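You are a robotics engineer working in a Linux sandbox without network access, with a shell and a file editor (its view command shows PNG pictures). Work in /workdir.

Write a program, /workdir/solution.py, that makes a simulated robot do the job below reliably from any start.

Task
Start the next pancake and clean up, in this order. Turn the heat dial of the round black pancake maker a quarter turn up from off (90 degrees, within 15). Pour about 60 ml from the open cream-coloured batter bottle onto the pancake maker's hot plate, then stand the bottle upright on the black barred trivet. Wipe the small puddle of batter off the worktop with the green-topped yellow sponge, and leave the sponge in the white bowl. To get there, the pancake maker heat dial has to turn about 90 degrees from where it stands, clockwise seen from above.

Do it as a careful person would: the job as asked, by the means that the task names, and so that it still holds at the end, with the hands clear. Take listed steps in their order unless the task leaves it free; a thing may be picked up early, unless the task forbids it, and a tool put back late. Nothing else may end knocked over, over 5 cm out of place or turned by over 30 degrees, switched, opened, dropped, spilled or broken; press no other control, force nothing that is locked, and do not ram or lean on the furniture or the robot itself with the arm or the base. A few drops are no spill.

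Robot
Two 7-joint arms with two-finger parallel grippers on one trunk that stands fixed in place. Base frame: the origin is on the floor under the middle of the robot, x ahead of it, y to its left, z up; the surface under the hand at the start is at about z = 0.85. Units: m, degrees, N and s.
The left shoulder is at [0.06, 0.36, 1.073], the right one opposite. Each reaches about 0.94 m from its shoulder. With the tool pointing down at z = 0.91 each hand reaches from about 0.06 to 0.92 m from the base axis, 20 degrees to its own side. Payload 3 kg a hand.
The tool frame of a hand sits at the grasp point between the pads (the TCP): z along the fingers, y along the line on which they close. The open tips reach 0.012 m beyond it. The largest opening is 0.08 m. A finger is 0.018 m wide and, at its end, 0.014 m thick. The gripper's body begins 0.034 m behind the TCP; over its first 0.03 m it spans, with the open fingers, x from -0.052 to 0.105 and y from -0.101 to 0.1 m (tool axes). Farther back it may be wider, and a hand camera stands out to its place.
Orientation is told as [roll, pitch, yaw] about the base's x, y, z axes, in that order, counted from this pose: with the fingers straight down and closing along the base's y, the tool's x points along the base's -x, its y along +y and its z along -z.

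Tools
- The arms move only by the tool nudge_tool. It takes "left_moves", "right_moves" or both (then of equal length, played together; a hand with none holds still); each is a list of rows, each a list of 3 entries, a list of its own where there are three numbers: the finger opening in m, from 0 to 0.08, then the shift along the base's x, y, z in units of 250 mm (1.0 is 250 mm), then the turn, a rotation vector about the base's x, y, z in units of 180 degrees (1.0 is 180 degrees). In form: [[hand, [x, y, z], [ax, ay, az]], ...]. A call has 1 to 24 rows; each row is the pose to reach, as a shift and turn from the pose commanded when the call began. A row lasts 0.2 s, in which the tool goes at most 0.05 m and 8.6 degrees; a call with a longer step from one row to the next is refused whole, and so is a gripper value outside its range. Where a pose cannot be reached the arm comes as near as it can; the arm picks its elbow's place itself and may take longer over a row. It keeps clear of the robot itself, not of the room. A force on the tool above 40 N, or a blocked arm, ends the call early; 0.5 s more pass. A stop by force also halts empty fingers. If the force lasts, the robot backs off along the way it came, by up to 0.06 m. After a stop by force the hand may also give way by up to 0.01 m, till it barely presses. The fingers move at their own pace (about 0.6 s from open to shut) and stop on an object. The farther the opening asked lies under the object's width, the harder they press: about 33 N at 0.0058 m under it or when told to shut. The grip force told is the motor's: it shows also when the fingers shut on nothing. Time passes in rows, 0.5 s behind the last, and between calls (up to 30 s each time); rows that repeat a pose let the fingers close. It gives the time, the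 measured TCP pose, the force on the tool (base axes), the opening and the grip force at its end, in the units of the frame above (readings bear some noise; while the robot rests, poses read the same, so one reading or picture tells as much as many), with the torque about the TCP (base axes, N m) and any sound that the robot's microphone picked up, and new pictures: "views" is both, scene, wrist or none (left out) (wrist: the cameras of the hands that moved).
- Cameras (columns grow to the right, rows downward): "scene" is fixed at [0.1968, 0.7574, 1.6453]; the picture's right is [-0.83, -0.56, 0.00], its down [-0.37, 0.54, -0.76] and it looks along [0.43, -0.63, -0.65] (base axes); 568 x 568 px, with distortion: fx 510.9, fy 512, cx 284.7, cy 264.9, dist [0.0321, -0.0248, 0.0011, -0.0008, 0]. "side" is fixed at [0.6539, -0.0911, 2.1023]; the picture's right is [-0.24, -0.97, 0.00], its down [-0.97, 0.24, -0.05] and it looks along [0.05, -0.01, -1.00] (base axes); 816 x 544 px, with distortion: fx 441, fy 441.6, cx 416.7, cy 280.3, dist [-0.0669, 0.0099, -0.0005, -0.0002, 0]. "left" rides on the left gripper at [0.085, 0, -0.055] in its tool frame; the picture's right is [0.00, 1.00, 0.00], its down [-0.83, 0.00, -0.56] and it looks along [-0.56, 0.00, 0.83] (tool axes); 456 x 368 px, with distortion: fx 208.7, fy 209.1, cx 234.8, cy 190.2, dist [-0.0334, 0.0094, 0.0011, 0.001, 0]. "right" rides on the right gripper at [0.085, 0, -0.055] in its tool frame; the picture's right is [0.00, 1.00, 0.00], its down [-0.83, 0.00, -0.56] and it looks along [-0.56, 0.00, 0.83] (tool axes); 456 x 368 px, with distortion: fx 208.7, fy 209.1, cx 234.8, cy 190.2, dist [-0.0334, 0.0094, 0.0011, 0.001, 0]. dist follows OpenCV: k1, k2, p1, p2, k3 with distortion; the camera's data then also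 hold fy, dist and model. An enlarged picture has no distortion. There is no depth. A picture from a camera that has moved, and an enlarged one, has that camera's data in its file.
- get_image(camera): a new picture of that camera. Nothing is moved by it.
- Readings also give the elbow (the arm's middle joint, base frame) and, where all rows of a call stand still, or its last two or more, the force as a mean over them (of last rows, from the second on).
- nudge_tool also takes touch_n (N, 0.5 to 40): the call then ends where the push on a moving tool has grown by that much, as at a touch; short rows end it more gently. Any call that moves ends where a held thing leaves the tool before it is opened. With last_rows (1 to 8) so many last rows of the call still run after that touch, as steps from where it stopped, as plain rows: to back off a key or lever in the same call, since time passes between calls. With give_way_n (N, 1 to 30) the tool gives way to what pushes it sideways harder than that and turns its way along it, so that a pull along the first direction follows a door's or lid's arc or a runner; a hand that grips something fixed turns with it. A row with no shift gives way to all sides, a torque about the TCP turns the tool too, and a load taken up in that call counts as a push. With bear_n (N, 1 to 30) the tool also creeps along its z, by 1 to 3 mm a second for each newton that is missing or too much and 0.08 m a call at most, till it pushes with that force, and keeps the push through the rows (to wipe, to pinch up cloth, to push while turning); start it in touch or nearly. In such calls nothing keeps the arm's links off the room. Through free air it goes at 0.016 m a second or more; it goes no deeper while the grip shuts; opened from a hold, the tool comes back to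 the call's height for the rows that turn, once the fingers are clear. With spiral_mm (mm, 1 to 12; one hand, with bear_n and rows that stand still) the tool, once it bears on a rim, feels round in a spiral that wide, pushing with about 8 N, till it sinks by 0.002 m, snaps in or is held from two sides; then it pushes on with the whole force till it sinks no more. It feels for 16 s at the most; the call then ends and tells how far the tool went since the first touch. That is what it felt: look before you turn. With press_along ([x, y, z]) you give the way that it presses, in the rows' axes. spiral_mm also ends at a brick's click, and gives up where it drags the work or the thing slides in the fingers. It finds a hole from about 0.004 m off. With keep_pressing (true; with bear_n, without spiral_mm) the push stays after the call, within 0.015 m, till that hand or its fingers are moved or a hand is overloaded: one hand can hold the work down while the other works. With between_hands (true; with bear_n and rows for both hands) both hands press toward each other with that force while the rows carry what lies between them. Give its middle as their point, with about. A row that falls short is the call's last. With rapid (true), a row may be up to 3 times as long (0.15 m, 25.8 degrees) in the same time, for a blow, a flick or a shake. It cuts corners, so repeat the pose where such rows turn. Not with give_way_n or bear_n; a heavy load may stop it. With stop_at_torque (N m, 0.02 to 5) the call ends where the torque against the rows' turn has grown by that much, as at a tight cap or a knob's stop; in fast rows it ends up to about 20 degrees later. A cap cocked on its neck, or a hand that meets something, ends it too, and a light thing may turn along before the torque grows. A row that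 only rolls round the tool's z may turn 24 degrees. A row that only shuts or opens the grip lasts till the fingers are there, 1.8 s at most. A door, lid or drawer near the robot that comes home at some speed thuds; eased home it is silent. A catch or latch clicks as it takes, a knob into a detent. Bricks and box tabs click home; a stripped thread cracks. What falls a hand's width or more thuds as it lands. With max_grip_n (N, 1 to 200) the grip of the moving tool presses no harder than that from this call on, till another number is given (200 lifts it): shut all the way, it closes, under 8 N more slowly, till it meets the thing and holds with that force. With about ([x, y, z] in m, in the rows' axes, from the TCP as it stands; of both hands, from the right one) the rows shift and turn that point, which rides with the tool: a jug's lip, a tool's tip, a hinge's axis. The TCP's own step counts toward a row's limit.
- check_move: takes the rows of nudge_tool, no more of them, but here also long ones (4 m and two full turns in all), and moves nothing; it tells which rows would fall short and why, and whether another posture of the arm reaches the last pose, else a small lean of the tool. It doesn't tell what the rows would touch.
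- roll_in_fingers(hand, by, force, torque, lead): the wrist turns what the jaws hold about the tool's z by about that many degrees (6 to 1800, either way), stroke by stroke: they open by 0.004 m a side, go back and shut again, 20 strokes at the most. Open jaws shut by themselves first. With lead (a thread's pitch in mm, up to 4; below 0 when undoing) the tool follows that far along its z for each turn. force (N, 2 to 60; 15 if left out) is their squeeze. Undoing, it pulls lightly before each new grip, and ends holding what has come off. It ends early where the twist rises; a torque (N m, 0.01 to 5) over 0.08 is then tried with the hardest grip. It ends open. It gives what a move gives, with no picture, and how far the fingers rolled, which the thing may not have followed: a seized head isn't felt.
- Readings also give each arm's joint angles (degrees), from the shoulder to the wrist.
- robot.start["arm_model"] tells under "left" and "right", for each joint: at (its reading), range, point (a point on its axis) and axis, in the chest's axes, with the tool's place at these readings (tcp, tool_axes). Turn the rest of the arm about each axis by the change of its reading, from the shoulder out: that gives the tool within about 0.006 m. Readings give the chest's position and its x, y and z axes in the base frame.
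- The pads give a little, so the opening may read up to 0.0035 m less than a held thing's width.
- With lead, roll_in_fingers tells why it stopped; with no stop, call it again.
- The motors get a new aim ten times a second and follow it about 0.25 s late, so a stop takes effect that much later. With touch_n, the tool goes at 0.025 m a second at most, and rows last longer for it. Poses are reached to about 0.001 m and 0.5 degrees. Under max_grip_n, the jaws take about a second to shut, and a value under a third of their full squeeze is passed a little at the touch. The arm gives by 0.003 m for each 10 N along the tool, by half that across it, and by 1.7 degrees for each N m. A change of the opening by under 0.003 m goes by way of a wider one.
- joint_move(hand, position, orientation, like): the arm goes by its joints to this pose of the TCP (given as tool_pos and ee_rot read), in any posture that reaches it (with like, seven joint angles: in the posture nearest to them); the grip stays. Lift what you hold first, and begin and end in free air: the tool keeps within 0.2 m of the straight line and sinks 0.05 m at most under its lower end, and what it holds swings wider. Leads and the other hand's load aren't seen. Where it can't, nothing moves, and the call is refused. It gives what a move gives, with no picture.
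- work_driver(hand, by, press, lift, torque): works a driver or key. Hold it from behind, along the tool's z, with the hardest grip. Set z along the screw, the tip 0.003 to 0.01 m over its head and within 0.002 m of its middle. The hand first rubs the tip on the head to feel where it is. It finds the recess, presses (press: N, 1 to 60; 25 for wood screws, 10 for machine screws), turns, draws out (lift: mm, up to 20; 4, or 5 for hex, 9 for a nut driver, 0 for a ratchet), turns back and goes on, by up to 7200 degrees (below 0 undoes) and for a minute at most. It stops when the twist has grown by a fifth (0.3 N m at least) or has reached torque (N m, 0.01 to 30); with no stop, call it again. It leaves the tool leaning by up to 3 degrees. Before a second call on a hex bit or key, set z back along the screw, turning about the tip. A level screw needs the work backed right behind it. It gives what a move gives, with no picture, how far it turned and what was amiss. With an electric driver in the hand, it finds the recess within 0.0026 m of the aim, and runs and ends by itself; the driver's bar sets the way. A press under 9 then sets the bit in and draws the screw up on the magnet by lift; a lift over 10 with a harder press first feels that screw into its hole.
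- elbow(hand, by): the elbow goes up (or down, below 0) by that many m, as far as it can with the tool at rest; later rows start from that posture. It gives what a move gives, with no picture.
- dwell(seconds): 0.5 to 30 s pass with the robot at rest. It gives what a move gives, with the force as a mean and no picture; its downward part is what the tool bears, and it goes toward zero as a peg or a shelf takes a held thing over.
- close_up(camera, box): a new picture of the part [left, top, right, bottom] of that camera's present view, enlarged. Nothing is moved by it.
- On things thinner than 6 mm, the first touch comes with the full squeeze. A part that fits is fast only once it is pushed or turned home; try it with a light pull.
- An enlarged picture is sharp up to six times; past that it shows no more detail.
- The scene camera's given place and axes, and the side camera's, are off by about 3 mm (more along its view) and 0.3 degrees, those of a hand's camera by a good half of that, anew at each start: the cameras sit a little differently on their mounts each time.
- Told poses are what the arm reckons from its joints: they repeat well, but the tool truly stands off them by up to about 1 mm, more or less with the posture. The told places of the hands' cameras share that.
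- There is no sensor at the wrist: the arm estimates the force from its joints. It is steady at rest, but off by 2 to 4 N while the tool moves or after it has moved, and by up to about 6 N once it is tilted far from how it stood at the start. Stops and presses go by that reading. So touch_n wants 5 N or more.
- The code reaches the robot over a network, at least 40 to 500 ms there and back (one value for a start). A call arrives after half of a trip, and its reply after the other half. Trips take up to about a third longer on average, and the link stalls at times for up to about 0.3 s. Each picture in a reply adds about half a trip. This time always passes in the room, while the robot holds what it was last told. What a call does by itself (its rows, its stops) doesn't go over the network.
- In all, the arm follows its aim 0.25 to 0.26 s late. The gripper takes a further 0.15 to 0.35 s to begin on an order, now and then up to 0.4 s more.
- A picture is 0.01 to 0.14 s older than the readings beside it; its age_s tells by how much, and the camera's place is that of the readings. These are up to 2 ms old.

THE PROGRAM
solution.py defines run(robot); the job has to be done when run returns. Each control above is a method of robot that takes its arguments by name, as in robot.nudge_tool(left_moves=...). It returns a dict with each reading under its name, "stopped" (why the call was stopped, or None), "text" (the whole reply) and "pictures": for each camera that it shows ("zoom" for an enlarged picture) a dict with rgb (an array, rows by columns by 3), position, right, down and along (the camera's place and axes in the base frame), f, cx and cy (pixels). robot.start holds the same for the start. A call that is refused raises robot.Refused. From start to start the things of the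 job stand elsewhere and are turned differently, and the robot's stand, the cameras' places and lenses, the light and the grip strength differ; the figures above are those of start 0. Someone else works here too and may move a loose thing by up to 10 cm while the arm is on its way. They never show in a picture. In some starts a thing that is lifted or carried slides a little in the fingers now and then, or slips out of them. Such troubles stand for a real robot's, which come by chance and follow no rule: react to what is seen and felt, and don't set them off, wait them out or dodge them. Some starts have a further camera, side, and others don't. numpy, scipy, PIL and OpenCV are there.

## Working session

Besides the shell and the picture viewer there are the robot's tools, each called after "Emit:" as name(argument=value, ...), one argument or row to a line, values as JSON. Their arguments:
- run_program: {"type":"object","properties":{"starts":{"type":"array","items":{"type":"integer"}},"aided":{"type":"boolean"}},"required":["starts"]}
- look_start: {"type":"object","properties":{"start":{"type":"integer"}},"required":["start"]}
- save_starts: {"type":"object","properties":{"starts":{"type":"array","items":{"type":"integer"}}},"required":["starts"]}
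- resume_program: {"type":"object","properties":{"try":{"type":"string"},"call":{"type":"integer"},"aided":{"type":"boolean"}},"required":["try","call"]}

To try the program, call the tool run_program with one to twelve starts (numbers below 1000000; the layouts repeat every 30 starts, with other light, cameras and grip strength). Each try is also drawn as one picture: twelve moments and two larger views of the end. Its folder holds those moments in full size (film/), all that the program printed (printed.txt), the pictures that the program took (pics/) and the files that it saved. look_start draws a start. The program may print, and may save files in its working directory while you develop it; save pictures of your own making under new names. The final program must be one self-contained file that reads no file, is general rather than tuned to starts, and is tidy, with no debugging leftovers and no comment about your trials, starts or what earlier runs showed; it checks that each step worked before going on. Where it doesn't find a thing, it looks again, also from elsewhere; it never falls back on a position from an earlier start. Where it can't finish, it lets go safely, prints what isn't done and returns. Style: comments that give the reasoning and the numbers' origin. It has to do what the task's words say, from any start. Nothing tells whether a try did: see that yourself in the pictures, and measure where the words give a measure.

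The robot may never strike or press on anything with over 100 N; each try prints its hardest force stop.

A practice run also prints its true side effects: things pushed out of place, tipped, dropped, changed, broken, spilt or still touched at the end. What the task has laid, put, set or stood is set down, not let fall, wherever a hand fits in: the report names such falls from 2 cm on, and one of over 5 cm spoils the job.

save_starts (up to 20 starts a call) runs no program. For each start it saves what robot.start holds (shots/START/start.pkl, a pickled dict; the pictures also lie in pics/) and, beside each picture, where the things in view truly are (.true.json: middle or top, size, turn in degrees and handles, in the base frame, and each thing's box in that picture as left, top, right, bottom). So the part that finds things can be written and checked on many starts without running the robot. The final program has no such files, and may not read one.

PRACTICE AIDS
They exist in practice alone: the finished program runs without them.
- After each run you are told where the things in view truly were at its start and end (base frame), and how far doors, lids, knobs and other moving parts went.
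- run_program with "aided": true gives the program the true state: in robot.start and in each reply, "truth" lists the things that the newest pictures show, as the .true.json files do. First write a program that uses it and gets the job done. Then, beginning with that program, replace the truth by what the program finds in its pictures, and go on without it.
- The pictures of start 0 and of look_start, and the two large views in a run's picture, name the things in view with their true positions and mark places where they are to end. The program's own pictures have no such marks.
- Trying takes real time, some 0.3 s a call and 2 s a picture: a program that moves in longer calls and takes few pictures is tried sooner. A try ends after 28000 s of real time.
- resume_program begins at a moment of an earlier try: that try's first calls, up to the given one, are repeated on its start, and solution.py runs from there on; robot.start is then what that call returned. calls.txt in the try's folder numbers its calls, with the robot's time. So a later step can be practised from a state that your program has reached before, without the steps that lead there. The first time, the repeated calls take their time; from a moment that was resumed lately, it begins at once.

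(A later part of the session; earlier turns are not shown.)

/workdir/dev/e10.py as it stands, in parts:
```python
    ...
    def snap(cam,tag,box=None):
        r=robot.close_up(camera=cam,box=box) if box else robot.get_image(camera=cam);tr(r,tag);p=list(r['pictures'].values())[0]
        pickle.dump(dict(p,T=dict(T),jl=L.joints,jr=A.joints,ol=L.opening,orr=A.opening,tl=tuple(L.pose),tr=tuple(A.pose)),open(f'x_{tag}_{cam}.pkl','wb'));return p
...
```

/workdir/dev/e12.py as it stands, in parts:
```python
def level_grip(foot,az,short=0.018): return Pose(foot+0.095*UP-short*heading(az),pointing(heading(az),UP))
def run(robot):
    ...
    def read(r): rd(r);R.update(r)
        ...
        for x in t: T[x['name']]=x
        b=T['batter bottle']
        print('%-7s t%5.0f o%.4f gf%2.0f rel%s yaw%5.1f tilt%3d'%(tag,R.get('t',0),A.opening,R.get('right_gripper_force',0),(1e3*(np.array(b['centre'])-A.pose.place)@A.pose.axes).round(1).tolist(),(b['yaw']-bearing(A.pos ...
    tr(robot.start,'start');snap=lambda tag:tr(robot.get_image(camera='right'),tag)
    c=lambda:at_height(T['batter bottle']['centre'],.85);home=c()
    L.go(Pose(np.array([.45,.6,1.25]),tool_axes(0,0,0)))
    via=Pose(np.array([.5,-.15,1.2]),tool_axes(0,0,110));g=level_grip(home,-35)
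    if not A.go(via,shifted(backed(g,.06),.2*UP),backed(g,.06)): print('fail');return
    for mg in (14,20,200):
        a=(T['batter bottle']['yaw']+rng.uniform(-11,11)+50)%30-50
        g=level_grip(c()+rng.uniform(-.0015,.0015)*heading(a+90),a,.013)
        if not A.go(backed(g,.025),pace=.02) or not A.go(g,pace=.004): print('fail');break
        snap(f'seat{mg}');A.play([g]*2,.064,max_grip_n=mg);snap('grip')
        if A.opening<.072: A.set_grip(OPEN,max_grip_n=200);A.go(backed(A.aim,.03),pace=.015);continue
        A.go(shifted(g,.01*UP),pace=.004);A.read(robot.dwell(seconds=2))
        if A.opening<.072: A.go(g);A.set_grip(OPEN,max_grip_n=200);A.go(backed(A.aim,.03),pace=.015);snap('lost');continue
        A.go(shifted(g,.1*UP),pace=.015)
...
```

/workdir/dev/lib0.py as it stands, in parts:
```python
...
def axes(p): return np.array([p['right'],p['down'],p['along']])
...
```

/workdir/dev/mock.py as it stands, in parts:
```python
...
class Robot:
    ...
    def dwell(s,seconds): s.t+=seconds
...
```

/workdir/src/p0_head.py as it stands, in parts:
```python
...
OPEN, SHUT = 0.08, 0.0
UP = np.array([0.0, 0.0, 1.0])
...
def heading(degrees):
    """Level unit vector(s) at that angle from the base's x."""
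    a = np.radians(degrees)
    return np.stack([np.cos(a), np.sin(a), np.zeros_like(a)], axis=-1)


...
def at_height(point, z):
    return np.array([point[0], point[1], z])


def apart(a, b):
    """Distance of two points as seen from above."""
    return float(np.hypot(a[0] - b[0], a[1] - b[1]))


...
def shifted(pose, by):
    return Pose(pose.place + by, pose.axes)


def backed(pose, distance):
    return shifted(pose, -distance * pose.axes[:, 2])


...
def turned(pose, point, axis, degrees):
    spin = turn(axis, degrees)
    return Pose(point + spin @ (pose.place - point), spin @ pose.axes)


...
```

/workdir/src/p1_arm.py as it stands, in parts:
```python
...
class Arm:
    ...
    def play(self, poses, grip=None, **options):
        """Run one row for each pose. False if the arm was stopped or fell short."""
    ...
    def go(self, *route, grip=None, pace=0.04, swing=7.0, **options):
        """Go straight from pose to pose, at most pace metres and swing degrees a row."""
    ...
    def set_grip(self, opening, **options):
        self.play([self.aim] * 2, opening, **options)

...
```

```bash
cd /workdir; cat > dev/g2.py <<'E'
import sys,glob,re
for d in sorted(glob.glob(f'/workdir/runs/{sys.argv[1]}_*')):
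    print('==',d.split('/')[-1]);last=None
    for l in open(d+'/trace.txt'):
        l=l.rstrip()
        m=re.match(r'(\w+) +t *(\d+) o([\d.]+) gf *(\d+) rel(\[.*\]) yaw *([\d.]+) tilt *(\d+)',l)
        if not m:
            if not re.fullmatch(r' *dragged \[[ -]*[01]\.[ -]*[01]\. *0\.\]',l): print(l)
            continue
        v=eval(m[5]);o=float(m[3])
        if m[1] in('start','open','away'): last=None;continue
        if last is None or abs(o-last[0])>.00035 or max(abs(a-b) for a,b in zip(v,last[1]))>2 or int(m[7])!=last[2] or m[1]=='grip': print(re.sub(' +',' ',l));last=(o,v,int(m[7]))
E
python3 dev/g2.py 016
```

```text
== 016_start0
seat14 t 16 o0.0801 gf 0 rel[11.7, -0.4, 18.9] yaw 2.7 tilt 0
grip t 19 o0.0797 gf13 rel[11.7, -0.4, 18.9] yaw 2.7 tilt 0
carry t 28 o0.0639 gf 1 rel[-92.6, 8.0, -5.3] yaw 16.0 tilt 0
tilt t 34 o0.0639 gf 0 rel[-114.0, 14.8, -5.1] yaw 16.4 tilt 0
back t 37 o0.0639 gf 0 rel[-92.4, -17.0, 45.2] yaw 10.4 tilt 44
carry t 39 o0.0639 gf 0 rel[-87.1, 16.6, 57.7] yaw 18.5 tilt 36
back t 48 o0.0639 gf 0 rel[-153.0, -74.3, 83.7] yaw 13.3 tilt 90
down t 66 o0.0639 gf 0 rel[-44.7, -75.9, 83.6] yaw 13.6 tilt 90
== 016_start1
seat14 t 16 o0.0800 gf 0 rel[10.9, 0.5, 19.0] yaw 1.7 tilt 0
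grip t 18 o0.0797 gf11 rel[10.9, 0.5, 18.9] yaw 1.7 tilt 0
back t 38 o0.0781 gf11 rel[5.1, 0.1, 25.0] yaw 0.4 tilt 12
back t 50 o0.0691 gf 0 rel[-93.3, 2.6, -0.2] yaw 11.3 tilt 0
dwell t 62 o0.0662 gf 0 rel[-91.8, 2.8, -1.1] yaw 11.3 tilt 0
down t 67 o0.0640 gf 0 rel[-81.4, 1.5, 19.0] yaw 4.7 tilt 0
seat20 t 78 o0.0800 gf 0 rel[11.3, 0.1, 18.5] yaw 25.9 tilt 0
grip t 80 o0.0797 gf19 rel[11.2, 0.1, 19.1] yaw 25.9 tilt 0
carry t 90 o0.0803 gf22 rel[-53.8, 0.2, 16.2] yaw 27.4 tilt 1
down t 131 o0.0781 gf19 rel[-45.9, 0.5, 20.2] yaw 28.1 tilt 0
seat200 t 142 o0.0800 gf 0 rel[11.1, 0.6, 19.4] yaw 4.7 tilt 0
grip t 144 o0.0794 gf40 rel[11.1, 0.6, 19.4] yaw 4.6 tilt 0
tilt t 177 o0.0781 gf40 rel[10.5, 0.9, 21.4] yaw 1.8 tilt 1
dwell t 192 o0.0781 gf40 rel[10.5, 0.1, 21.6] yaw 2.5 tilt 2
down t 198 o0.0781 gf41 rel[10.9, -0.0, 21.1] yaw 2.5 tilt 1
== 016_start11
seat14 t 15 o0.0800 gf 0 rel[10.9, -0.7, 20.3] yaw 20.8 tilt 0
grip t 16 o0.0795 gf14 rel[11.0, -0.7, 20.6] yaw 20.8 tilt 0
tilt t 40 o0.0682 gf 0 rel[-109.1, -31.3, -15.5] yaw 21.1 tilt 0
back t 43 o0.0642 gf 0 rel[-89.1, -179.3, 130.2] yaw 3.7 tilt 0
down t 60 o0.0642 gf 0 rel[19.1, -178.9, 130.0] yaw 3.8 tilt 0
== 016_start12
seat14 t 15 o0.0799 gf 0 rel[11.5, -0.5, 19.8] yaw 8.5 tilt 0
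grip t 16 o0.0799 gf12 rel[11.5, -0.5, 19.8] yaw 8.5 tilt 0
carry t 25 o0.0802 gf13 rel[-35.7, 0.4, 18.5] yaw 5.1 tilt 0
tilt t 31 o0.0802 gf13 rel[-35.9, -0.5, 17.9] yaw 5.9 tilt 1
back t 34 o0.0802 gf13 rel[-35.7, 0.5, 16.7] yaw 5.5 tilt 0
tilt t 44 o0.0770 gf12 rel[-41.4, -0.3, 20.2] yaw 1.2 tilt 4
back t 47 o0.0770 gf12 rel[-40.3, 0.9, 20.0] yaw 1.5 tilt 5
down t 61 o0.0732 gf12 rel[-14.0, -1.0, 29.9] yaw 0.6 tilt 1
seat20 t 69 o0.0799 gf 0 rel[11.3, -0.6, 18.3] yaw 25.5 tilt 0
grip t 71 o0.0797 gf19 rel[11.2, -0.6, 18.3] yaw 25.5 tilt 0
tilt t 85 o0.0786 gf19 rel[11.2, -1.1, 20.5] yaw 28.0 tilt 1
carry t 92 o0.0770 gf19 rel[8.5, -0.5, 23.9] yaw 28.0 tilt 5
dwell t 111 o0.0770 gf20 rel[8.4, 0.1, 24.3] yaw 28.4 tilt 6
down t 116 o0.0770 gf19 rel[9.0, -0.0, 23.9] yaw 28.5 tilt 4
seat200 t 124 o0.0799 gf 0 rel[10.5, -0.5, 17.7] yaw 30.0 tilt 0
grip t 125 o0.0794 gf37 rel[10.5, -1.0, 17.9] yaw 29.6 tilt 0
== 016_start13
seat14 t 14 o0.0800 gf 0 rel[11.2, -0.4, 19.4] yaw 26.2 tilt 0
grip t 16 o0.0798 gf12 rel[11.2, 0.4, 18.7] yaw 26.2 tilt 0
seat20 t 73 o0.0800 gf 0 rel[11.4, 0.8, 19.2] yaw 6.5 tilt 0
grip t 75 o0.0798 gf19 rel[11.4, 0.8, 19.2] yaw 6.6 tilt 0
seat200 t 132 o0.0800 gf 0 rel[11.2, 0.3, 18.4] yaw 29.8 tilt 0
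grip t 133 o0.0794 gf38 rel[11.2, 0.3, 18.3] yaw 29.8 tilt 0
== 016_start36
seat14 t 15 o0.0801 gf 0 rel[11.0, -0.6, 19.0] yaw 27.4 tilt 0
grip t 17 o0.0799 gf12 rel[11.0, -0.7, 18.4] yaw 27.4 tilt 0
back t 49 o0.0783 gf11 rel[8.2, -0.1, 22.1] yaw 28.3 tilt 4
down t 65 o0.0783 gf11 rel[8.9, -0.2, 21.1] yaw 28.3 tilt 0
seat20 t 73 o0.0801 gf 1 rel[10.8, 0.1, 18.1] yaw 2.2 tilt 0
grip t 75 o0.0796 gf18 rel[10.8, 0.1, 18.0] yaw 2.2 tilt 0
tilt t 90 o0.0796 gf19 rel[11.3, -0.4, 18.8] yaw 2.0 tilt 1
back t 93 o0.0796 gf18 rel[10.8, 0.4, 18.1] yaw 1.9 tilt 0
tilt t 103 o0.0763 gf20 rel[7.8, 0.0, 25.6] yaw 1.0 tilt 6
back t 106 o0.0638 gf 0 rel[-92.4, -6.2, -3.9] yaw 14.4 tilt 0
down t 120 o0.0640 gf 0 rel[-95.3, -9.9, 2.2] yaw 18.0 tilt 2
  dragged [-13.  -8.   0.]
seat200 t 128 o0.0801 gf 0 rel[12.7, -0.1, 18.1] yaw 0.5 tilt 0
grip t 130 o0.0794 gf37 rel[12.7, -0.1, 18.0] yaw 0.5 tilt 0
tilt t 144 o0.0794 gf38 rel[12.9, -0.1, 17.7] yaw 0.5 tilt 1
back t 148 o0.0794 gf38 rel[12.6, 0.3, 17.5] yaw 29.6 tilt 0
tilt t 157 o0.0794 gf38 rel[13.0, -0.6, 18.6] yaw 0.4 tilt 1
back t 161 o0.0774 gf40 rel[10.9, 0.1, 22.5] yaw 29.7 tilt 3
down t 177 o0.0774 gf39 rel[10.9, -0.0, 22.1] yaw 29.8 tilt 2
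== 016_start41
seat14 t 15 o0.0799 gf 0 rel[10.5, -0.5, 17.9] yaw 29.7 tilt 0
grip t 16 o0.0799 gf12 rel[10.5, -0.5, 17.9] yaw 29.7 tilt 0
seat20 t 69 o0.0799 gf 0 rel[10.8, -0.2, 17.7] yaw 29.1 tilt 0
grip t 70 o0.0796 gf20 rel[10.7, -0.2, 17.5] yaw 29.1 tilt 0
back t 87 o0.0796 gf20 rel[10.9, -0.1, 18.5] yaw 28.8 tilt 1
carry t 90 o0.0796 gf20 rel[10.7, -0.5, 17.4] yaw 29.6 tilt 0
seat200 t 122 o0.0799 gf 0 rel[10.4, 0.2, 20.0] yaw 8.1 tilt 0
grip t 124 o0.0796 gf20 rel[10.4, 0.2, 20.0] yaw 8.1 tilt 0
carry t 132 o0.0792 gf19 rel[10.7, 0.4, 20.9] yaw 7.9 tilt 0
dwell t 163 o0.0792 gf20 rel[10.2, -0.1, 20.2] yaw 8.0 tilt 1
down t 168 o0.0792 gf20 rel[10.3, 0.8, 20.2] yaw 8.1 tilt 0
== 016_start42
seat14 t 16 o0.0799 gf 0 rel[11.1, -0.4, 21.0] yaw 21.1 tilt 0
grip t 17 o0.0796 gf13 rel[11.1, -0.5, 21.0] yaw 22.0 tilt 0
tilt t 32 o0.0790 gf13 rel[11.0, 0.2, 20.6] yaw 22.0 tilt 0
back t 34 o0.0641 gf 1 rel[-91.4, -6.9, 0.5] yaw 24.0 tilt 0
carry t 37 o0.0641 gf 0 rel[-88.7, 5.8, -1.9] yaw 14.0 tilt 0
tilt t 43 o0.0639 gf 0 rel[-113.6, 20.6, -2.5] yaw 16.3 tilt 0
back t 46 o0.0637 gf 0 rel[-94.7, -208.3, 179.4] yaw 4.0 tilt 0
down t 63 o0.0637 gf 0 rel[12.8, -210.1, 180.2] yaw 4.1 tilt 0
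== 016_start43
seat14 t 16 o0.0800 gf 0 rel[11.4, 0.3, 19.1] yaw 27.5 tilt 0
grip t 18 o0.0795 gf13 rel[11.4, 0.2, 19.4] yaw 27.5 tilt 0
tilt t 36 o0.0795 gf13 rel[11.3, 1.4, 19.2] yaw 28.1 tilt 1
carry t 45 o0.0780 gf14 rel[7.8, 0.9, 23.8] yaw 29.1 tilt 7
back t 56 o0.0777 gf13 rel[7.6, 0.7, 24.2] yaw 29.5 tilt 8
down t 73 o0.0777 gf14 rel[8.3, 0.3, 25.1] yaw 29.4 tilt 9
seat20 t 83 o0.0800 gf 0 rel[11.6, 0.8, 18.6] yaw 1.4 tilt 0
grip t 85 o0.0798 gf17 rel[11.6, 0.8, 18.5] yaw 1.5 tilt 0
tilt t 119 o0.0798 gf17 rel[10.1, 0.9, 18.5] yaw 1.9 tilt 1
back t 124 o0.0798 gf16 rel[10.4, 0.3, 18.4] yaw 1.3 tilt 0
seat200 t 152 o0.0800 gf 0 rel[11.2, 0.2, 19.8] yaw 27.9 tilt 0
grip t 154 o0.0795 gf28 rel[11.2, 0.1, 19.5] yaw 27.8 tilt 0
carry t 166 o0.0766 gf28 rel[9.3, 0.8, 25.8] yaw 29.0 tilt 6
down t 211 o0.0766 gf28 rel[8.6, 0.7, 25.1] yaw 29.9 tilt 5
== 016_start9
seat14 t 15 o0.0799 gf 0 rel[11.3, 0.5, 20.1] yaw 5.4 tilt 0
grip t 16 o0.0797 gf14 rel[11.3, 0.4, 20.0] yaw 5.4 tilt 0
carry t 25 o0.0799 gf14 rel[-15.2, 0.7, 18.9] yaw 5.2 tilt 0
back t 33 o0.0781 gf14 rel[-18.0, -0.2, 21.0] yaw 3.3 tilt 3
carry t 36 o0.0781 gf13 rel[-18.0, 0.8, 20.8] yaw 2.9 tilt 4
down t 58 o0.0779 gf13 rel[-16.8, 0.3, 22.3] yaw 2.6 tilt 0
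seat20 t 67 o0.0799 gf 0 rel[10.8, -0.1, 19.3] yaw 3.0 tilt 0
grip t 69 o0.0797 gf16 rel[11.1, 0.4, 18.9] yaw 3.1 tilt 0
tilt t 83 o0.0797 gf17 rel[10.7, 1.5, 19.3] yaw 3.8 tilt 1
back t 86 o0.0797 gf16 rel[11.0, 0.5, 19.4] yaw 3.4 tilt 0
tilt t 94 o0.0797 gf17 rel[10.4, 0.7, 18.8] yaw 3.9 tilt 1
back t 97 o0.0797 gf17 rel[10.3, 0.2, 19.2] yaw 3.3 tilt 0
seat200 t 122 o0.0799 gf 0 rel[11.3, -0.0, 20.7] yaw 24.2 tilt 0
grip t 123 o0.0796 gf27 rel[11.3, 0.3, 19.6] yaw 24.2 tilt 0
carry t 132 o0.0781 gf29 rel[10.0, 0.3, 22.5] yaw 25.9 tilt 1
tilt t 138 o0.0760 gf29 rel[9.0, 1.2, 26.2] yaw 27.8 tilt 5
carry t 144 o0.0760 gf29 rel[8.8, 1.0, 27.7] yaw 28.2 tilt 6
tilt t 149 o0.0745 gf28 rel[7.9, 0.8, 29.5] yaw 29.9 tilt 7
back t 152 o0.0745 gf28 rel[7.2, 0.6, 30.0] yaw 30.0 tilt 8
down t 168 o0.0743 gf29 rel[7.3, 0.6, 30.6] yaw 0.0 tilt 7
```

```bash
cd /workdir && python3 - <<'E'
s=open('dev/e12.py').read()
i=s.index('    for mg in')
s=s[:i]+'''    C=[(0,.014),(.064,.014),(0,.022),(.064,.022)]
    for j in rng.permutation(4):
        cmd,short=C[j]
        a=(T['batter bottle']['yaw']+rng.uniform(-8,8)+50)%30-50
        g=level_grip(c()+rng.uniform(-.001,.001)*heading(a+90),a,short)
        if not A.go(backed(g,.025),pace=.02) or not A.go(g,pace=.004): print('fail');break
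        print(f'--- cmd {cmd} short {short}',file=out)
        A.play([g]*2,cmd);snap('grip')
        if A.opening<.072: A.set_grip(OPEN);A.go(backed(A.aim,.03),pace=.015);continue
        A.go(shifted(g,.01*UP),pace=.004);A.read(robot.dwell(seconds=2))
        if A.opening<.072: A.set_grip(OPEN);A.go(backed(A.aim,.03),pace=.015);snap('lost');continue
        A.go(shifted(g,.1*UP),pace=.015)
        st=level_grip(at_height(T['pancake maker']['centre'],.95)+[-.06,-.25,0],0);tl=turned(st,st.place,st.axes[:,2],-60)
        for k in range(2):
            for tag,P in (('carry',[st]),('tilt',[tl,st]),('back',[shifted(level_grip(home,a),.1*UP)])):
                A.go(*P,pace=.025,swing=5);snap(tag)
                if R['stopped']: print(R['stopped'],file=out)
                if A.opening<.066: return
        h=level_grip(home,a);A.go(shifted(h,-.008*UP),pace=.004,touch_n=7);snap('down')
        A.set_grip(OPEN);snap('open');p=c()
        A.go(shifted(backed(A.aim,.012),-.024*UP),pace=.004);A.go(backed(A.aim,.03),pace=.01);snap('away')
        print('  dragged',(1e3*(c()-p)).round(),file=out,flush=True)
        if T['batter bottle']['tilt']>15 or apart(c(),p)>.02: break
'''
open('dev/e13.py','w').write(s)
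E
cat src/p0_head.py src/p1_arm.py dev/e13.py > solution.py
```

```text
(no output)
```

Emit:
run_program(
  starts=[0,1,11,12,9,42,43,36],
  aided=true,
)

```text
start 0: the program ran to its end; ended at 215 s after 112 calls; force stops 0; side effects: sponge was laid on the spill, not wiped over it; picture: runs/017_start0/film.png
truly, at the start (base frame, m): pancake maker heat dial middle [0.506, 0.342, 0.894], turned to 0.0 degrees (shut 0.0, open 180.0); batter bottle middle [0.541, 0.017, 0.956], turned -113.0 degrees; pancake maker middle [0.659, 0.295, 0.883], turned 163.0 degrees; trivet middle [0.447, -0.428, 0.859], turned 113.0 degrees; sponge middle [0.447, -0.233, 0.866]; cereal bowl middle [0.909, -0.358, 0.884], turned 102.0 degrees; pancake middle [0.756, -0.1, 0.86]; dinner plate middle [0.755, -0.1, 0.861], turned 180.0 degrees
truly, at the end (base frame, m): pancake maker heat dial middle [0.506, 0.342, 0.894], turned to 0.0 degrees (shut 0.0, open 180.0); batter bottle middle [0.542, 0.016, 0.956], turned -117.0 degrees; pancake maker middle [0.659, 0.295, 0.883], turned 163.0 degrees; trivet middle [0.447, -0.428, 0.859], turned 113.0 degrees; sponge middle [0.447, -0.233, 0.866]; cereal bowl middle [0.909, -0.358, 0.884], turned 102.0 degrees; pancake middle [0.756, -0.1, 0.86]; dinner plate middle [0.755, -0.1, 0.861], turned 180.0 degrees; pancake maker cord middle [0.356, 0.142, 0.656]; pancake maker plug middle [0.365, 0.0, 0.632], turned -90.0 degrees; bottle cap middle [0.93, 0.08, 0.859], turned -180.0 degrees
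truly, parts that move: pancake maker heat dial turns from 0 (shut) to 180 (open) degrees: 0 at the start, 0 to 0 on the way, 0 at the end

start 1: the program ran to its end; ended at 221 s after 111 calls; force stops 0; side effects: sponge was laid on the spill, not wiped over it; picture: runs/017_start1/film.png
truly, at the start (base frame, m): pancake maker heat dial middle [0.506, 0.391, 0.894], turned to 0.0 degrees (shut 0.0, open 180.0); batter bottle middle [0.403, -0.02, 0.956], turned -77.0 degrees; pancake maker middle [0.659, 0.345, 0.883], turned 163.0 degrees; trivet middle [0.434, -0.347, 0.859], turned 176.0 degrees; sponge middle [0.784, -0.237, 0.866]; cereal bowl middle [0.766, -0.441, 0.884], turned 74.0 degrees
truly, at the end (base frame, m): pancake maker heat dial middle [0.506, 0.391, 0.894], turned to 0.0 degrees (shut 0.0, open 180.0); batter bottle middle [0.403, -0.02, 0.956], turned -79.0 degrees; pancake maker middle [0.659, 0.345, 0.883], turned 163.0 degrees; trivet middle [0.434, -0.347, 0.859], turned 176.0 degrees; sponge middle [0.784, -0.237, 0.866]; cereal bowl middle [0.766, -0.441, 0.884], turned 74.0 degrees; pancake maker plug middle [0.365, 0.05, 0.632], turned -90.0 degrees; pancake maker cord middle [0.356, 0.192, 0.656]; pancake middle [0.756, -0.05, 0.86]; dinner plate middle [0.755, -0.05, 0.861], turned 180.0 degrees
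truly, parts that move: pancake maker heat dial turns from 0 (shut) to 180 (open) degrees: 0 at the start, 0 to 0 on the way, 0 at the end

start 11: the program ran to its end; ended at 83 s after 47 calls; force stops 0; side effects: batter tipped; spilled 42 ml or g; batter was dropped, not set down; sponge was laid on the spill, not wiped over it; something was spilt; picture: runs/017_start11/film.png
truly, at the start (base frame, m): pancake maker heat dial middle [0.606, 0.342, 0.894], turned to 0.0 degrees (shut 0.0, open 180.0); batter bottle middle [0.522, -0.029, 0.956], turned 9.0 degrees; pancake maker middle [0.759, 0.295, 0.883], turned 163.0 degrees; trivet middle [0.585, -0.484, 0.859], turned -94.0 degrees; sponge middle [0.603, -0.259, 0.866]; cereal bowl middle [0.93, -0.419, 0.884], turned -151.0 degrees
truly, at the end (base frame, m): pancake maker heat dial middle [0.606, 0.342, 0.894], turned to 0.0 degrees (shut 0.0, open 180.0); batter bottle middle [0.767, 0.088, 0.892], turned -86.0 degrees; pancake maker middle [0.759, 0.295, 0.883], turned 163.0 degrees; trivet middle [0.585, -0.484, 0.859], turned -94.0 degrees; sponge middle [0.603, -0.259, 0.866]; cereal bowl middle [0.93, -0.419, 0.884], turned -151.0 degrees; pancake middle [0.857, -0.1, 0.86]; dinner plate middle [0.855, -0.1, 0.861], turned -180.0 degrees; bottle cap middle [1.03, 0.08, 0.859], turned -180.0 degrees
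truly, parts that move: pancake maker heat dial turns from 0 (shut) to 180 (open) degrees: 0 at the start, 0 to 0 on the way, 0 at the end

start 12: the program ran to its end; ended at 185 s after 110 calls; force stops 0; side effects: sponge was laid on the spill, not wiped over it; picture: runs/017_start12/film.png
truly, at the start (base frame, m): pancake maker heat dial middle [0.506, 0.342, 0.894], turned to 0.0 degrees (shut 0.0, open 180.0); batter bottle middle [0.413, -0.08, 0.956], turned -180.0 degrees; pancake maker middle [0.659, 0.295, 0.883], turned 163.0 degrees; trivet middle [0.447, -0.365, 0.859], turned 82.0 degrees; sponge middle [0.642, -0.369, 0.866]; cereal bowl middle [0.894, -0.413, 0.884], turned 78.0 degrees
truly, at the end (base frame, m): pancake maker heat dial middle [0.506, 0.342, 0.894], turned to 0.0 degrees (shut 0.0, open 180.0); batter bottle middle [0.416, -0.081, 0.956], turned 178.0 degrees; pancake maker middle [0.659, 0.295, 0.883], turned 163.0 degrees; trivet middle [0.447, -0.365, 0.859], turned 82.0 degrees; sponge middle [0.642, -0.369, 0.866]; cereal bowl middle [0.894, -0.413, 0.884], turned 78.0 degrees; pancake maker cord middle [0.356, 0.142, 0.656]; pancake middle [0.756, -0.1, 0.86]; dinner plate middle [0.755, -0.1, 0.861], turned 180.0 degrees
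truly, parts that move: pancake maker heat dial turns from 0 (shut) to 180 (open) degrees: 0 at the start, 0 to 0 on the way, 0 at the end

start 9: the program ran to its end; ended at 192 s after 111 calls; force stops 0; side effects: sponge was laid on the spill, not wiped over it; picture: runs/017_start9/film.png
truly, at the start (base frame, m): pancake maker heat dial middle [0.556, 0.341, 0.894], turned to 0.0 degrees (shut 0.0, open 180.0); batter bottle middle [0.472, 0.009, 0.956], turned 134.0 degrees; pancake maker middle [0.709, 0.295, 0.883], turned 163.0 degrees; trivet middle [0.507, -0.45, 0.859], turned 105.0 degrees; sponge middle [0.504, -0.238, 0.866]; cereal bowl middle [0.908, -0.429, 0.884], turned 82.0 degrees; pancake middle [0.806, -0.1, 0.86]; dinner plate middle [0.805, -0.1, 0.861], turned 180.0 degrees
truly, at the end (base frame, m): pancake maker heat dial middle [0.556, 0.341, 0.894], turned to 0.0 degrees (shut 0.0, open 180.0); batter bottle middle [0.474, 0.008, 0.956], turned 126.0 degrees; pancake maker middle [0.709, 0.295, 0.883], turned 163.0 degrees; trivet middle [0.507, -0.45, 0.859], turned 105.0 degrees; sponge middle [0.504, -0.238, 0.866]; cereal bowl middle [0.908, -0.429, 0.884], turned 82.0 degrees; pancake maker plug middle [0.415, 0.0, 0.632], turned -90.0 degrees; pancake maker cord middle [0.406, 0.142, 0.656]; pancake middle [0.806, -0.1, 0.86]; dinner plate middle [0.805, -0.1, 0.861], turned 180.0 degrees
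truly, parts that move: pancake maker heat dial turns from 0 (shut) to 180 (open) degrees: 0 at the start, 0 to 0 on the way, 0 at the end

start 42: the program ran to its end; ended at 185 s after 113 calls; force stops 0; side effects: sponge was laid on the spill, not wiped over it; picture: runs/017_start42/film.png
truly, at the start (base frame, m): pancake maker heat dial middle [0.506, 0.341, 0.894], turned to 0.0 degrees (shut 0.0, open 180.0); batter bottle middle [0.413, -0.08, 0.956], turned -180.0 degrees; pancake maker middle [0.659, 0.295, 0.883], turned 163.0 degrees; trivet middle [0.447, -0.365, 0.859], turned 82.0 degrees; sponge middle [0.642, -0.369, 0.866]; cereal bowl middle [0.894, -0.413, 0.884], turned 78.0 degrees; pancake middle [0.756, -0.1, 0.86]; dinner plate middle [0.755, -0.1, 0.861], turned 180.0 degrees
truly, at the end (base frame, m): pancake maker heat dial middle [0.506, 0.341, 0.894], turned to 0.0 degrees (shut 0.0, open 180.0); batter bottle middle [0.413, -0.081, 0.956], turned 178.0 degrees; pancake maker middle [0.659, 0.295, 0.883], turned 163.0 degrees; trivet middle [0.447, -0.365, 0.859], turned 82.0 degrees; sponge middle [0.642, -0.369, 0.866]; cereal bowl middle [0.894, -0.413, 0.884], turned 78.0 degrees; pancake maker plug middle [0.365, 0.0, 0.632], turned -90.0 degrees; pancake maker cord middle [0.356, 0.142, 0.656]; pancake middle [0.756, -0.1, 0.86]; dinner plate middle [0.755, -0.1, 0.861], turned 180.0 degrees
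truly, parts that move: pancake maker heat dial turns from 0 (shut) to 180 (open) degrees: 0 at the start, 0 to 0 on the way, 0 at the end

start 43: the program ran to its end; ended at 47 s after 20 calls; force stops 0; side effects: batter tipped; spilled 72 ml or g; batter was dropped, not set down; sponge was laid on the spill, not wiped over it; something was spilt; picture: runs/017_start43/film.png
truly, at the start (base frame, m): pancake maker heat dial middle [0.456, 0.441, 0.894], turned to 0.0 degrees (shut 0.0, open 180.0); batter bottle middle [0.353, -0.119, 0.956], turned 39.0 degrees; pancake maker middle [0.609, 0.395, 0.883], turned 163.0 degrees; trivet middle [0.418, -0.335, 0.859], turned -32.0 degrees; sponge middle [0.54, -0.1, 0.866]; cereal bowl middle [0.765, -0.251, 0.884], turned -34.0 degrees; bottle cap middle [0.88, 0.18, 0.859], turned 180.0 degrees; pancake middle [0.706, 0.0, 0.86]; dinner plate middle [0.705, 0.0, 0.861], turned 180.0 degrees
truly, at the end (base frame, m): pancake maker heat dial middle [0.456, 0.441, 0.894], turned to 0.0 degrees (shut 0.0, open 180.0); batter bottle middle [0.622, 0.156, 0.891], turned 132.0 degrees; pancake maker middle [0.609, 0.395, 0.883], turned 163.0 degrees; trivet middle [0.418, -0.335, 0.859], turned -32.0 degrees; sponge middle [0.54, -0.1, 0.866]; cereal bowl middle [0.765, -0.251, 0.884], turned -34.0 degrees; pancake middle [0.708, -0.002, 0.86]; dinner plate middle [0.706, -0.002, 0.861], turned 179.0 degrees; bottle cap middle [0.88, 0.18, 0.859], turned 180.0 degrees
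truly, parts that move: pancake maker heat dial turns from 0 (shut) to 180 (open) degrees: 0 at the start, 0 to 0 on the way, 0 at the end

start 36: the program ran to its end; ended at 194 s after 112 calls; force stops 0; side effects: sponge was laid on the spill, not wiped over it; picture: runs/017_start36/film.png
truly, at the start (base frame, m): pancake maker heat dial middle [0.606, 0.292, 0.894], turned to 0.0 degrees (shut 0.0, open 180.0); batter bottle middle [0.484, -0.143, 0.956], turned -179.0 degrees; pancake maker middle [0.759, 0.245, 0.883], turned 163.0 degrees; trivet middle [0.539, -0.502, 0.859], turned -180.0 degrees; sponge middle [0.568, -0.301, 0.866]; cereal bowl middle [0.772, -0.465, 0.884], turned 101.0 degrees
truly, at the end (base frame, m): pancake maker heat dial middle [0.606, 0.292, 0.894], turned to 0.0 degrees (shut 0.0, open 180.0); batter bottle middle [0.49, -0.146, 0.956], turned -180.0 degrees; pancake maker middle [0.759, 0.245, 0.883], turned 163.0 degrees; trivet middle [0.539, -0.502, 0.859], turned -180.0 degrees; sponge middle [0.568, -0.301, 0.866]; cereal bowl middle [0.772, -0.465, 0.884], turned 101.0 degrees; pancake maker plug middle [0.465, -0.05, 0.632], turned -90.0 degrees; pancake maker cord middle [0.456, 0.092, 0.656]; pancake middle [0.856, -0.15, 0.86]; dinner plate middle [0.855, -0.15, 0.861], turned 180.0 degrees
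truly, parts that move: pancake maker heat dial turns from 0 (shut) to 180 (open) degrees: 0 at the start, 0 to 0 on the way, 0 at the end
```

```bash
cd /workdir; python3 dev/g2.py 017
```

```text
== 017_start0
--- cmd 0 short 0.022
grip t 18 o0.0777 gf33 rel[10.8, -0.6, 22.0] yaw 24.1 tilt 0
tilt t 46 o0.0777 gf32 rel[10.9, 0.1, 22.9] yaw 23.8 tilt 1
back t 49 o0.0777 gf33 rel[10.5, -0.1, 22.3] yaw 24.1 tilt 0
--- cmd 0 short 0.014
grip t 68 o0.0796 gf31 rel[11.1, -1.2, 18.7] yaw 24.5 tilt 0
tilt t 84 o0.0796 gf32 rel[11.2, -0.5, 18.7] yaw 24.8 tilt 1
back t 87 o0.0796 gf31 rel[11.7, -1.1, 19.0] yaw 24.4 tilt 0
--- cmd 0.064 short 0.022
grip t 118 o0.0784 gf34 rel[11.3, -0.2, 21.3] yaw 22.6 tilt 0
tilt t 134 o0.0784 gf33 rel[10.7, -0.9, 21.5] yaw 23.1 tilt 1
back t 137 o0.0784 gf33 rel[11.6, -0.0, 22.5] yaw 23.5 tilt 0
carry t 141 o0.0784 gf33 rel[11.3, -0.1, 22.0] yaw 22.8 tilt 1
down t 158 o0.0784 gf33 rel[11.0, -0.5, 21.2] yaw 22.9 tilt 0
--- cmd 0.064 short 0.014
grip t 170 o0.0796 gf31 rel[11.1, -0.4, 18.5] yaw 4.5 tilt 0
down t 207 o0.0785 gf27 rel[10.5, -0.2, 20.3] yaw 2.4 tilt 1
== 017_start1
--- cmd 0.064 short 0.014
grip t 18 o0.0794 gf37 rel[10.8, -0.2, 18.7] yaw 28.2 tilt 0
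carry t 28 o0.0771 gf40 rel[10.1, 0.2, 23.8] yaw 0.0 tilt 3
carry t 41 o0.0771 gf40 rel[8.9, 1.2, 23.9] yaw 0.1 tilt 4
tilt t 47 o0.0771 gf40 rel[9.8, 0.6, 23.4] yaw 30.0 tilt 3
back t 50 o0.0771 gf40 rel[9.2, 0.9, 23.3] yaw 0.3 tilt 4
down t 58 o0.0768 gf39 rel[9.6, 0.3, 23.2] yaw 0.4 tilt 3
--- cmd 0.064 short 0.022
grip t 70 o0.0771 gf40 rel[10.5, 0.5, 22.9] yaw 5.4 tilt 0
carry t 81 o0.0768 gf40 rel[2.8, 0.4, 24.3] yaw 4.8 tilt 0
back t 91 o0.0755 gf40 rel[1.6, -0.1, 25.6] yaw 2.5 tilt 2
down t 110 o0.0752 gf40 rel[1.9, -0.3, 26.4] yaw 2.5 tilt 1
--- cmd 0 short 0.022
grip t 123 o0.0771 gf39 rel[10.8, -0.1, 23.6] yaw 24.1 tilt 0
back t 156 o0.0758 gf33 rel[9.4, 0.5, 25.9] yaw 26.9 tilt 1
down t 162 o0.0739 gf35 rel[7.7, 0.6, 30.1] yaw 27.8 tilt 8
--- cmd 0 short 0.014
grip t 175 o0.0794 gf37 rel[11.2, 0.2, 18.9] yaw 4.7 tilt 0
carry t 184 o0.0784 gf34 rel[11.6, 0.5, 20.9] yaw 3.1 tilt 1
tilt t 191 o0.0758 gf39 rel[8.8, -0.0, 26.0] yaw 1.1 tilt 6
== 017_start11
--- cmd 0 short 0.022
grip t 16 o0.0774 gf36 rel[11.1, -0.0, 21.9] yaw 0.8 tilt 0
tilt t 30 o0.0774 gf36 rel[10.7, -0.5, 22.1] yaw 0.8 tilt 1
back t 32 o0.0774 gf36 rel[11.2, 0.6, 21.7] yaw 0.7 tilt 0
back t 44 o0.0754 gf35 rel[9.1, 0.0, 25.8] yaw 29.5 tilt 4
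down t 49 o0.0736 gf36 rel[7.6, -0.4, 30.5] yaw 0.6 tilt 7
--- cmd 0.064 short 0.022
grip t 59 o0.0771 gf36 rel[10.7, 0.0, 22.4] yaw 29.3 tilt 0
carry t 68 o0.0750 gf36 rel[9.4, -0.6, 26.6] yaw 29.2 tilt 4
back t 76 o0.0739 gf36 rel[7.7, 0.3, 29.1] yaw 29.6 tilt 7
carry t 79 o0.0723 gf30 rel[4.3, -0.2, 34.5] yaw 1.0 tilt 13
tilt t 83 o0.0640 gf 0 rel[-68.2, -143.5, 85.6] yaw 6.1 tilt 90
stopped in row 14 (right hand): the held thing left the tool; the commanded pose is now the measured one
== 017_start12
--- cmd 0.064 short 0.014
grip t 16 o0.0794 gf38 rel[11.1, -1.0, 17.5] yaw 28.3 tilt 0
tilt t 42 o0.0780 gf40 rel[10.9, -1.0, 20.5] yaw 29.9 tilt 2
back t 45 o0.0761 gf40 rel[9.2, -0.4, 24.3] yaw 0.4 tilt 4
down t 51 o0.0761 gf40 rel[9.4, -0.7, 24.5] yaw 0.6 tilt 3
--- cmd 0 short 0.014
grip t 61 o0.0794 gf38 rel[10.8, -0.6, 17.9] yaw 29.3 tilt 0
tilt t 86 o0.0767 gf40 rel[10.6, -1.2, 22.5] yaw 0.8 tilt 3
--- cmd 0 short 0.022
grip t 105 o0.0772 gf40 rel[11.5, -0.3, 21.9] yaw 4.0 tilt 0
carry t 113 o0.0780 gf39 rel[-32.1, -0.9, 21.0] yaw 0.8 tilt 0
tilt t 119 o0.0767 gf35 rel[-32.5, -1.1, 22.4] yaw 29.8 tilt 1
carry t 124 o0.0751 gf40 rel[-33.2, -0.4, 24.9] yaw 29.8 tilt 3
--- cmd 0.064 short 0.022
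grip t 146 o0.0775 gf40 rel[11.4, 0.0, 21.5] yaw 2.5 tilt 0
== 017_start36
--- cmd 0 short 0.022
grip t 17 o0.0772 gf40 rel[11.1, -0.4, 22.3] yaw 0.3 tilt 0
tilt t 31 o0.0757 gf34 rel[10.6, 0.0, 25.9] yaw 0.2 tilt 2
tilt t 44 o0.0735 gf39 rel[7.8, 0.2, 31.2] yaw 29.9 tilt 7
--- cmd 0 short 0.014
grip t 62 o0.0794 gf38 rel[10.6, -0.5, 17.9] yaw 0.5 tilt 0
--- cmd 0.064 short 0.014
grip t 108 o0.0794 gf38 rel[11.1, 0.2, 18.0] yaw 27.8 tilt 0
back t 125 o0.0752 gf39 rel[8.5, -0.2, 26.5] yaw 29.7 tilt 6
carry t 128 o0.0735 gf34 rel[6.4, 0.2, 31.1] yaw 0.2 tilt 9
down t 142 o0.0735 gf33 rel[7.4, -0.2, 30.1] yaw 29.8 tilt 6
--- cmd 0.064 short 0.022
grip t 152 o0.0768 gf40 rel[10.9, -0.5, 22.8] yaw 28.5 tilt 0
carry t 173 o0.0737 gf39 rel[8.0, 0.2, 31.0] yaw 29.2 tilt 5
down t 189 o0.0735 gf38 rel[9.4, -0.1, 29.1] yaw 29.9 tilt 2
== 017_start42
--- cmd 0 short 0.022
grip t 17 o0.0778 gf23 rel[10.7, -0.1, 22.5] yaw 26.5 tilt 0
--- cmd 0.064 short 0.014
grip t 60 o0.0796 gf22 rel[10.9, -0.3, 18.9] yaw 1.7 tilt 0
--- cmd 0.064 short 0.022
grip t 102 o0.0774 gf23 rel[11.3, 0.4, 22.6] yaw 29.2 tilt 0
--- cmd 0 short 0.014
grip t 146 o0.0796 gf22 rel[11.2, -0.6, 18.9] yaw 26.1 tilt 0
carry t 164 o0.0796 gf22 rel[11.6, 0.5, 18.4] yaw 26.2 tilt 1
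tilt t 170 o0.0796 gf23 rel[10.7, -0.0, 18.7] yaw 26.0 tilt 0
== 017_start43
--- cmd 0.064 short 0.022
grip t 18 o0.0774 gf29 rel[11.5, 0.7, 22.5] yaw 28.7 tilt 0
tilt t 34 o0.0774 gf28 rel[11.7, 1.3, 23.0] yaw 28.8 tilt 1
back t 38 o0.0774 gf29 rel[10.9, 0.5, 23.3] yaw 28.7 tilt 0
carry t 42 o0.0719 gf23 rel[-3.4, 1.3, 39.3] yaw 0.1 tilt 29
tilt t 47 o0.0621 gf 0 rel[-88.8, -128.7, 89.2] yaw 11.8 tilt 90
stopped in row 16 (right hand): the held thing left the tool; the commanded pose is now the measured one
== 017_start9
--- cmd 0.064 short 0.014
grip t 18 o0.0796 gf28 rel[11.3, 0.6, 19.9] yaw 6.2 tilt 0
back t 46 o0.0767 gf28 rel[9.0, -0.8, 26.3] yaw 2.2 tilt 7
down t 53 o0.0763 gf27 rel[10.3, -0.1, 24.7] yaw 2.2 tilt 0
--- cmd 0.064 short 0.022
grip t 63 o0.0783 gf29 rel[11.3, -0.4, 21.6] yaw 25.7 tilt 0
back t 80 o0.0770 gf28 rel[11.4, -0.4, 22.9] yaw 27.6 tilt 1
--- cmd 0 short 0.022
grip t 108 o0.0774 gf29 rel[11.3, -0.0, 22.9] yaw 0.4 tilt 0
carry t 117 o0.0758 gf28 rel[10.4, 0.6, 26.0] yaw 0.1 tilt 3
carry t 128 o0.0736 gf28 rel[6.5, 0.9, 32.2] yaw 0.0 tilt 12
  dragged [-2.  1.  0.]
--- cmd 0 short 0.014
grip t 153 o0.0796 gf28 rel[10.4, 0.5, 19.0] yaw 2.6 tilt 0
carry t 173 o0.0787 gf25 rel[10.1, 0.9, 21.4] yaw 1.0 tilt 1
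down t 188 o0.0785 gf25 rel[9.5, -0.6, 21.1] yaw 1.5 tilt 0
```

```bash
cd /workdir && grep -B6 -m1 "out of reach" runs/015_start1/printed.txt | cut -c1-330; grep -A22 -m1 "out of reach" runs/015_start1/printed.txt | grep -E "travel|reach," | cut -c1-260;  echo; grep -E "travel .*/l|reach,|^Set" runs/015_start8/printed.txt | sed -n 7,16p | cut -c1-330; cat runs/015_start1/pics/107_right.json; grep -h "out of reach" runs/01[3-7]*/printed.txt | grep -oE "row [0-9]+: [^;]*" | sed 's/row [0-9]*: //' | sort | uniq -c
```

```text
    spot bottle None True [ 0.431 -0.044  0.85 ] [0.961 0.72 ]
    spot sponge None True [  0.788   -0.2239 163.042 ] [0.033 0.092]
      t140.7 r [0.3551 0.0469 1.1552] F[-0.4  3.5  1.4] o0.0800  
  travel take_bottle/r [None, 0.0, 7.0, 0.019, 14.0, 22.0] q[ 38.  22.  46. 106. -76. 133. -46.] [0.3551 0.0469 1.1552]
      t141.8 r [0.3551 0.0468 1.155 ] F[-0.7  3.4  1.4] o0.0800  
    fit_bottle [ 0.4313 -0.0437  0.85  ] [0.581]
      t143.8 r [0.3554 0.0468 1.1066] F[-1.3  3.4  2.8] o0.0800  ['right hand out of reach, approached as far as the arm can: row 3 (row 3: the arm would meet the other arm; short by 0.018 m and 0.0 degrees)']
      t143.8 r [0.3554 0.0468 1.1066] F[-1.3  3.4  2.8] o0.0800  ['right hand out of reach, approached as far as the arm can: row 3 (row 3: the arm would meet the other arm; short by 0.018 m and 0.0 degrees)']
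      t147.3 r [0.3556 0.0467 1.1069] F[-1.4  3.6  2.7] o0.0800  ['right hand out of reach, approached as far as the arm can: row 1 (row 1: the arm would meet the other arm; short by 0.008 m and 0.0 degrees)']
  travel park/l [None, 0.0, 0.0, 0.048, 1.0, 1.0] q[-24. -18.  -6. 111.  -2.  86. -30.] [0.4501 0.6004 1.2498]
  travel watch/r [None, 0.0, 5.0, 0.017, 60.0, 80.0] q[ 10.   2.  25.  86.  10. 108.  36.] [ 0.4501 -0.0446  1.2682]
  travel take_bottle/r [None, 0.0, 7.0, 0.019, 14.0, 22.0] q[ 37.  23.  48. 106. -76. 133. -46.] [0.356  0.0466 1.1552]

  travel park/l [None, 0.0, 0.0, 0.041, 1.0, 1.0] q[-34. -18.   2. 111.   1.  87. -32.] [0.4493 0.6002 1.2504]
  travel watch/l [None, 0.0, 15.0, 0.021, 40.0, 80.0] q[-12.  18.  32.  70.  -8.  99.  18.] [0.6567 0.2168 1.2581]
  travel park/l [None, 0.0, 0.0, 0.036, 1.0, 1.0] q[-34. -18.   2. 112.   1.  86. -32.] [0.4498 0.6002 1.2499]
  travel watch/l [None, 0.0, 32.0, 0.037, 5.0, 80.0] q[  3.   4.  31. 102.  22.  62. -65.] [ 0.5572 -0.0284  1.1914]
  travel watch/l [None, 0.0, 2.0, 0.021, 59.0, 80.0] q[ -2.  17.  17.  68. -24. 100. -79.] [0.6798 0.3117 1.2685]
  travel watch/l [None, 0.0, 5.0, 0.013, 63.0, 80.0] q[ 11.  20.  18.  60.   3. 117.  30.] [0.5689 0.0997 1.2686]
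  travel watch/l [None, 0.0, 5.0, 0.043, 71.0, 80.0] q[-14.  10.   1.  74.  -5. 115. -15.] [0.569  0.5004 1.2684]
  travel watch/l [None, 0.0, 71.0, 0.011, 4.0, 80.0] q[ 16.  46.  28.  50.   6.  85. -85.] [ 0.6687 -0.095   1.1205]
Setback: the trivet is not to be seen.
      t163.3 l [ 0.6729 -0.0853  1.164 ] F[-0.7 -0.6  0.2] o0.0797  ['left hand out of reach, approached as far as the arm can: row 2 (row 2: the arm is stretched; short by 0.017 m and 0.0 degrees)']
{"position": [0.3524, 0.047, 1.0301], "right": [-0.7678, -0.6406, 0.0031], "down": [-0.3642, 0.4325, -0.8248], "along": [0.527, -0.6345, -0.5654], "f": 208.7, "cx": 234.8, "cy": 190.2, "fy": 209.1, "dist": [-0.0334, 0.0094, 0.0011, 0.001, 0], "model": "radial", "age_s": 0.025}     13 the arm is stretched
     27 the arm would meet the other arm
```

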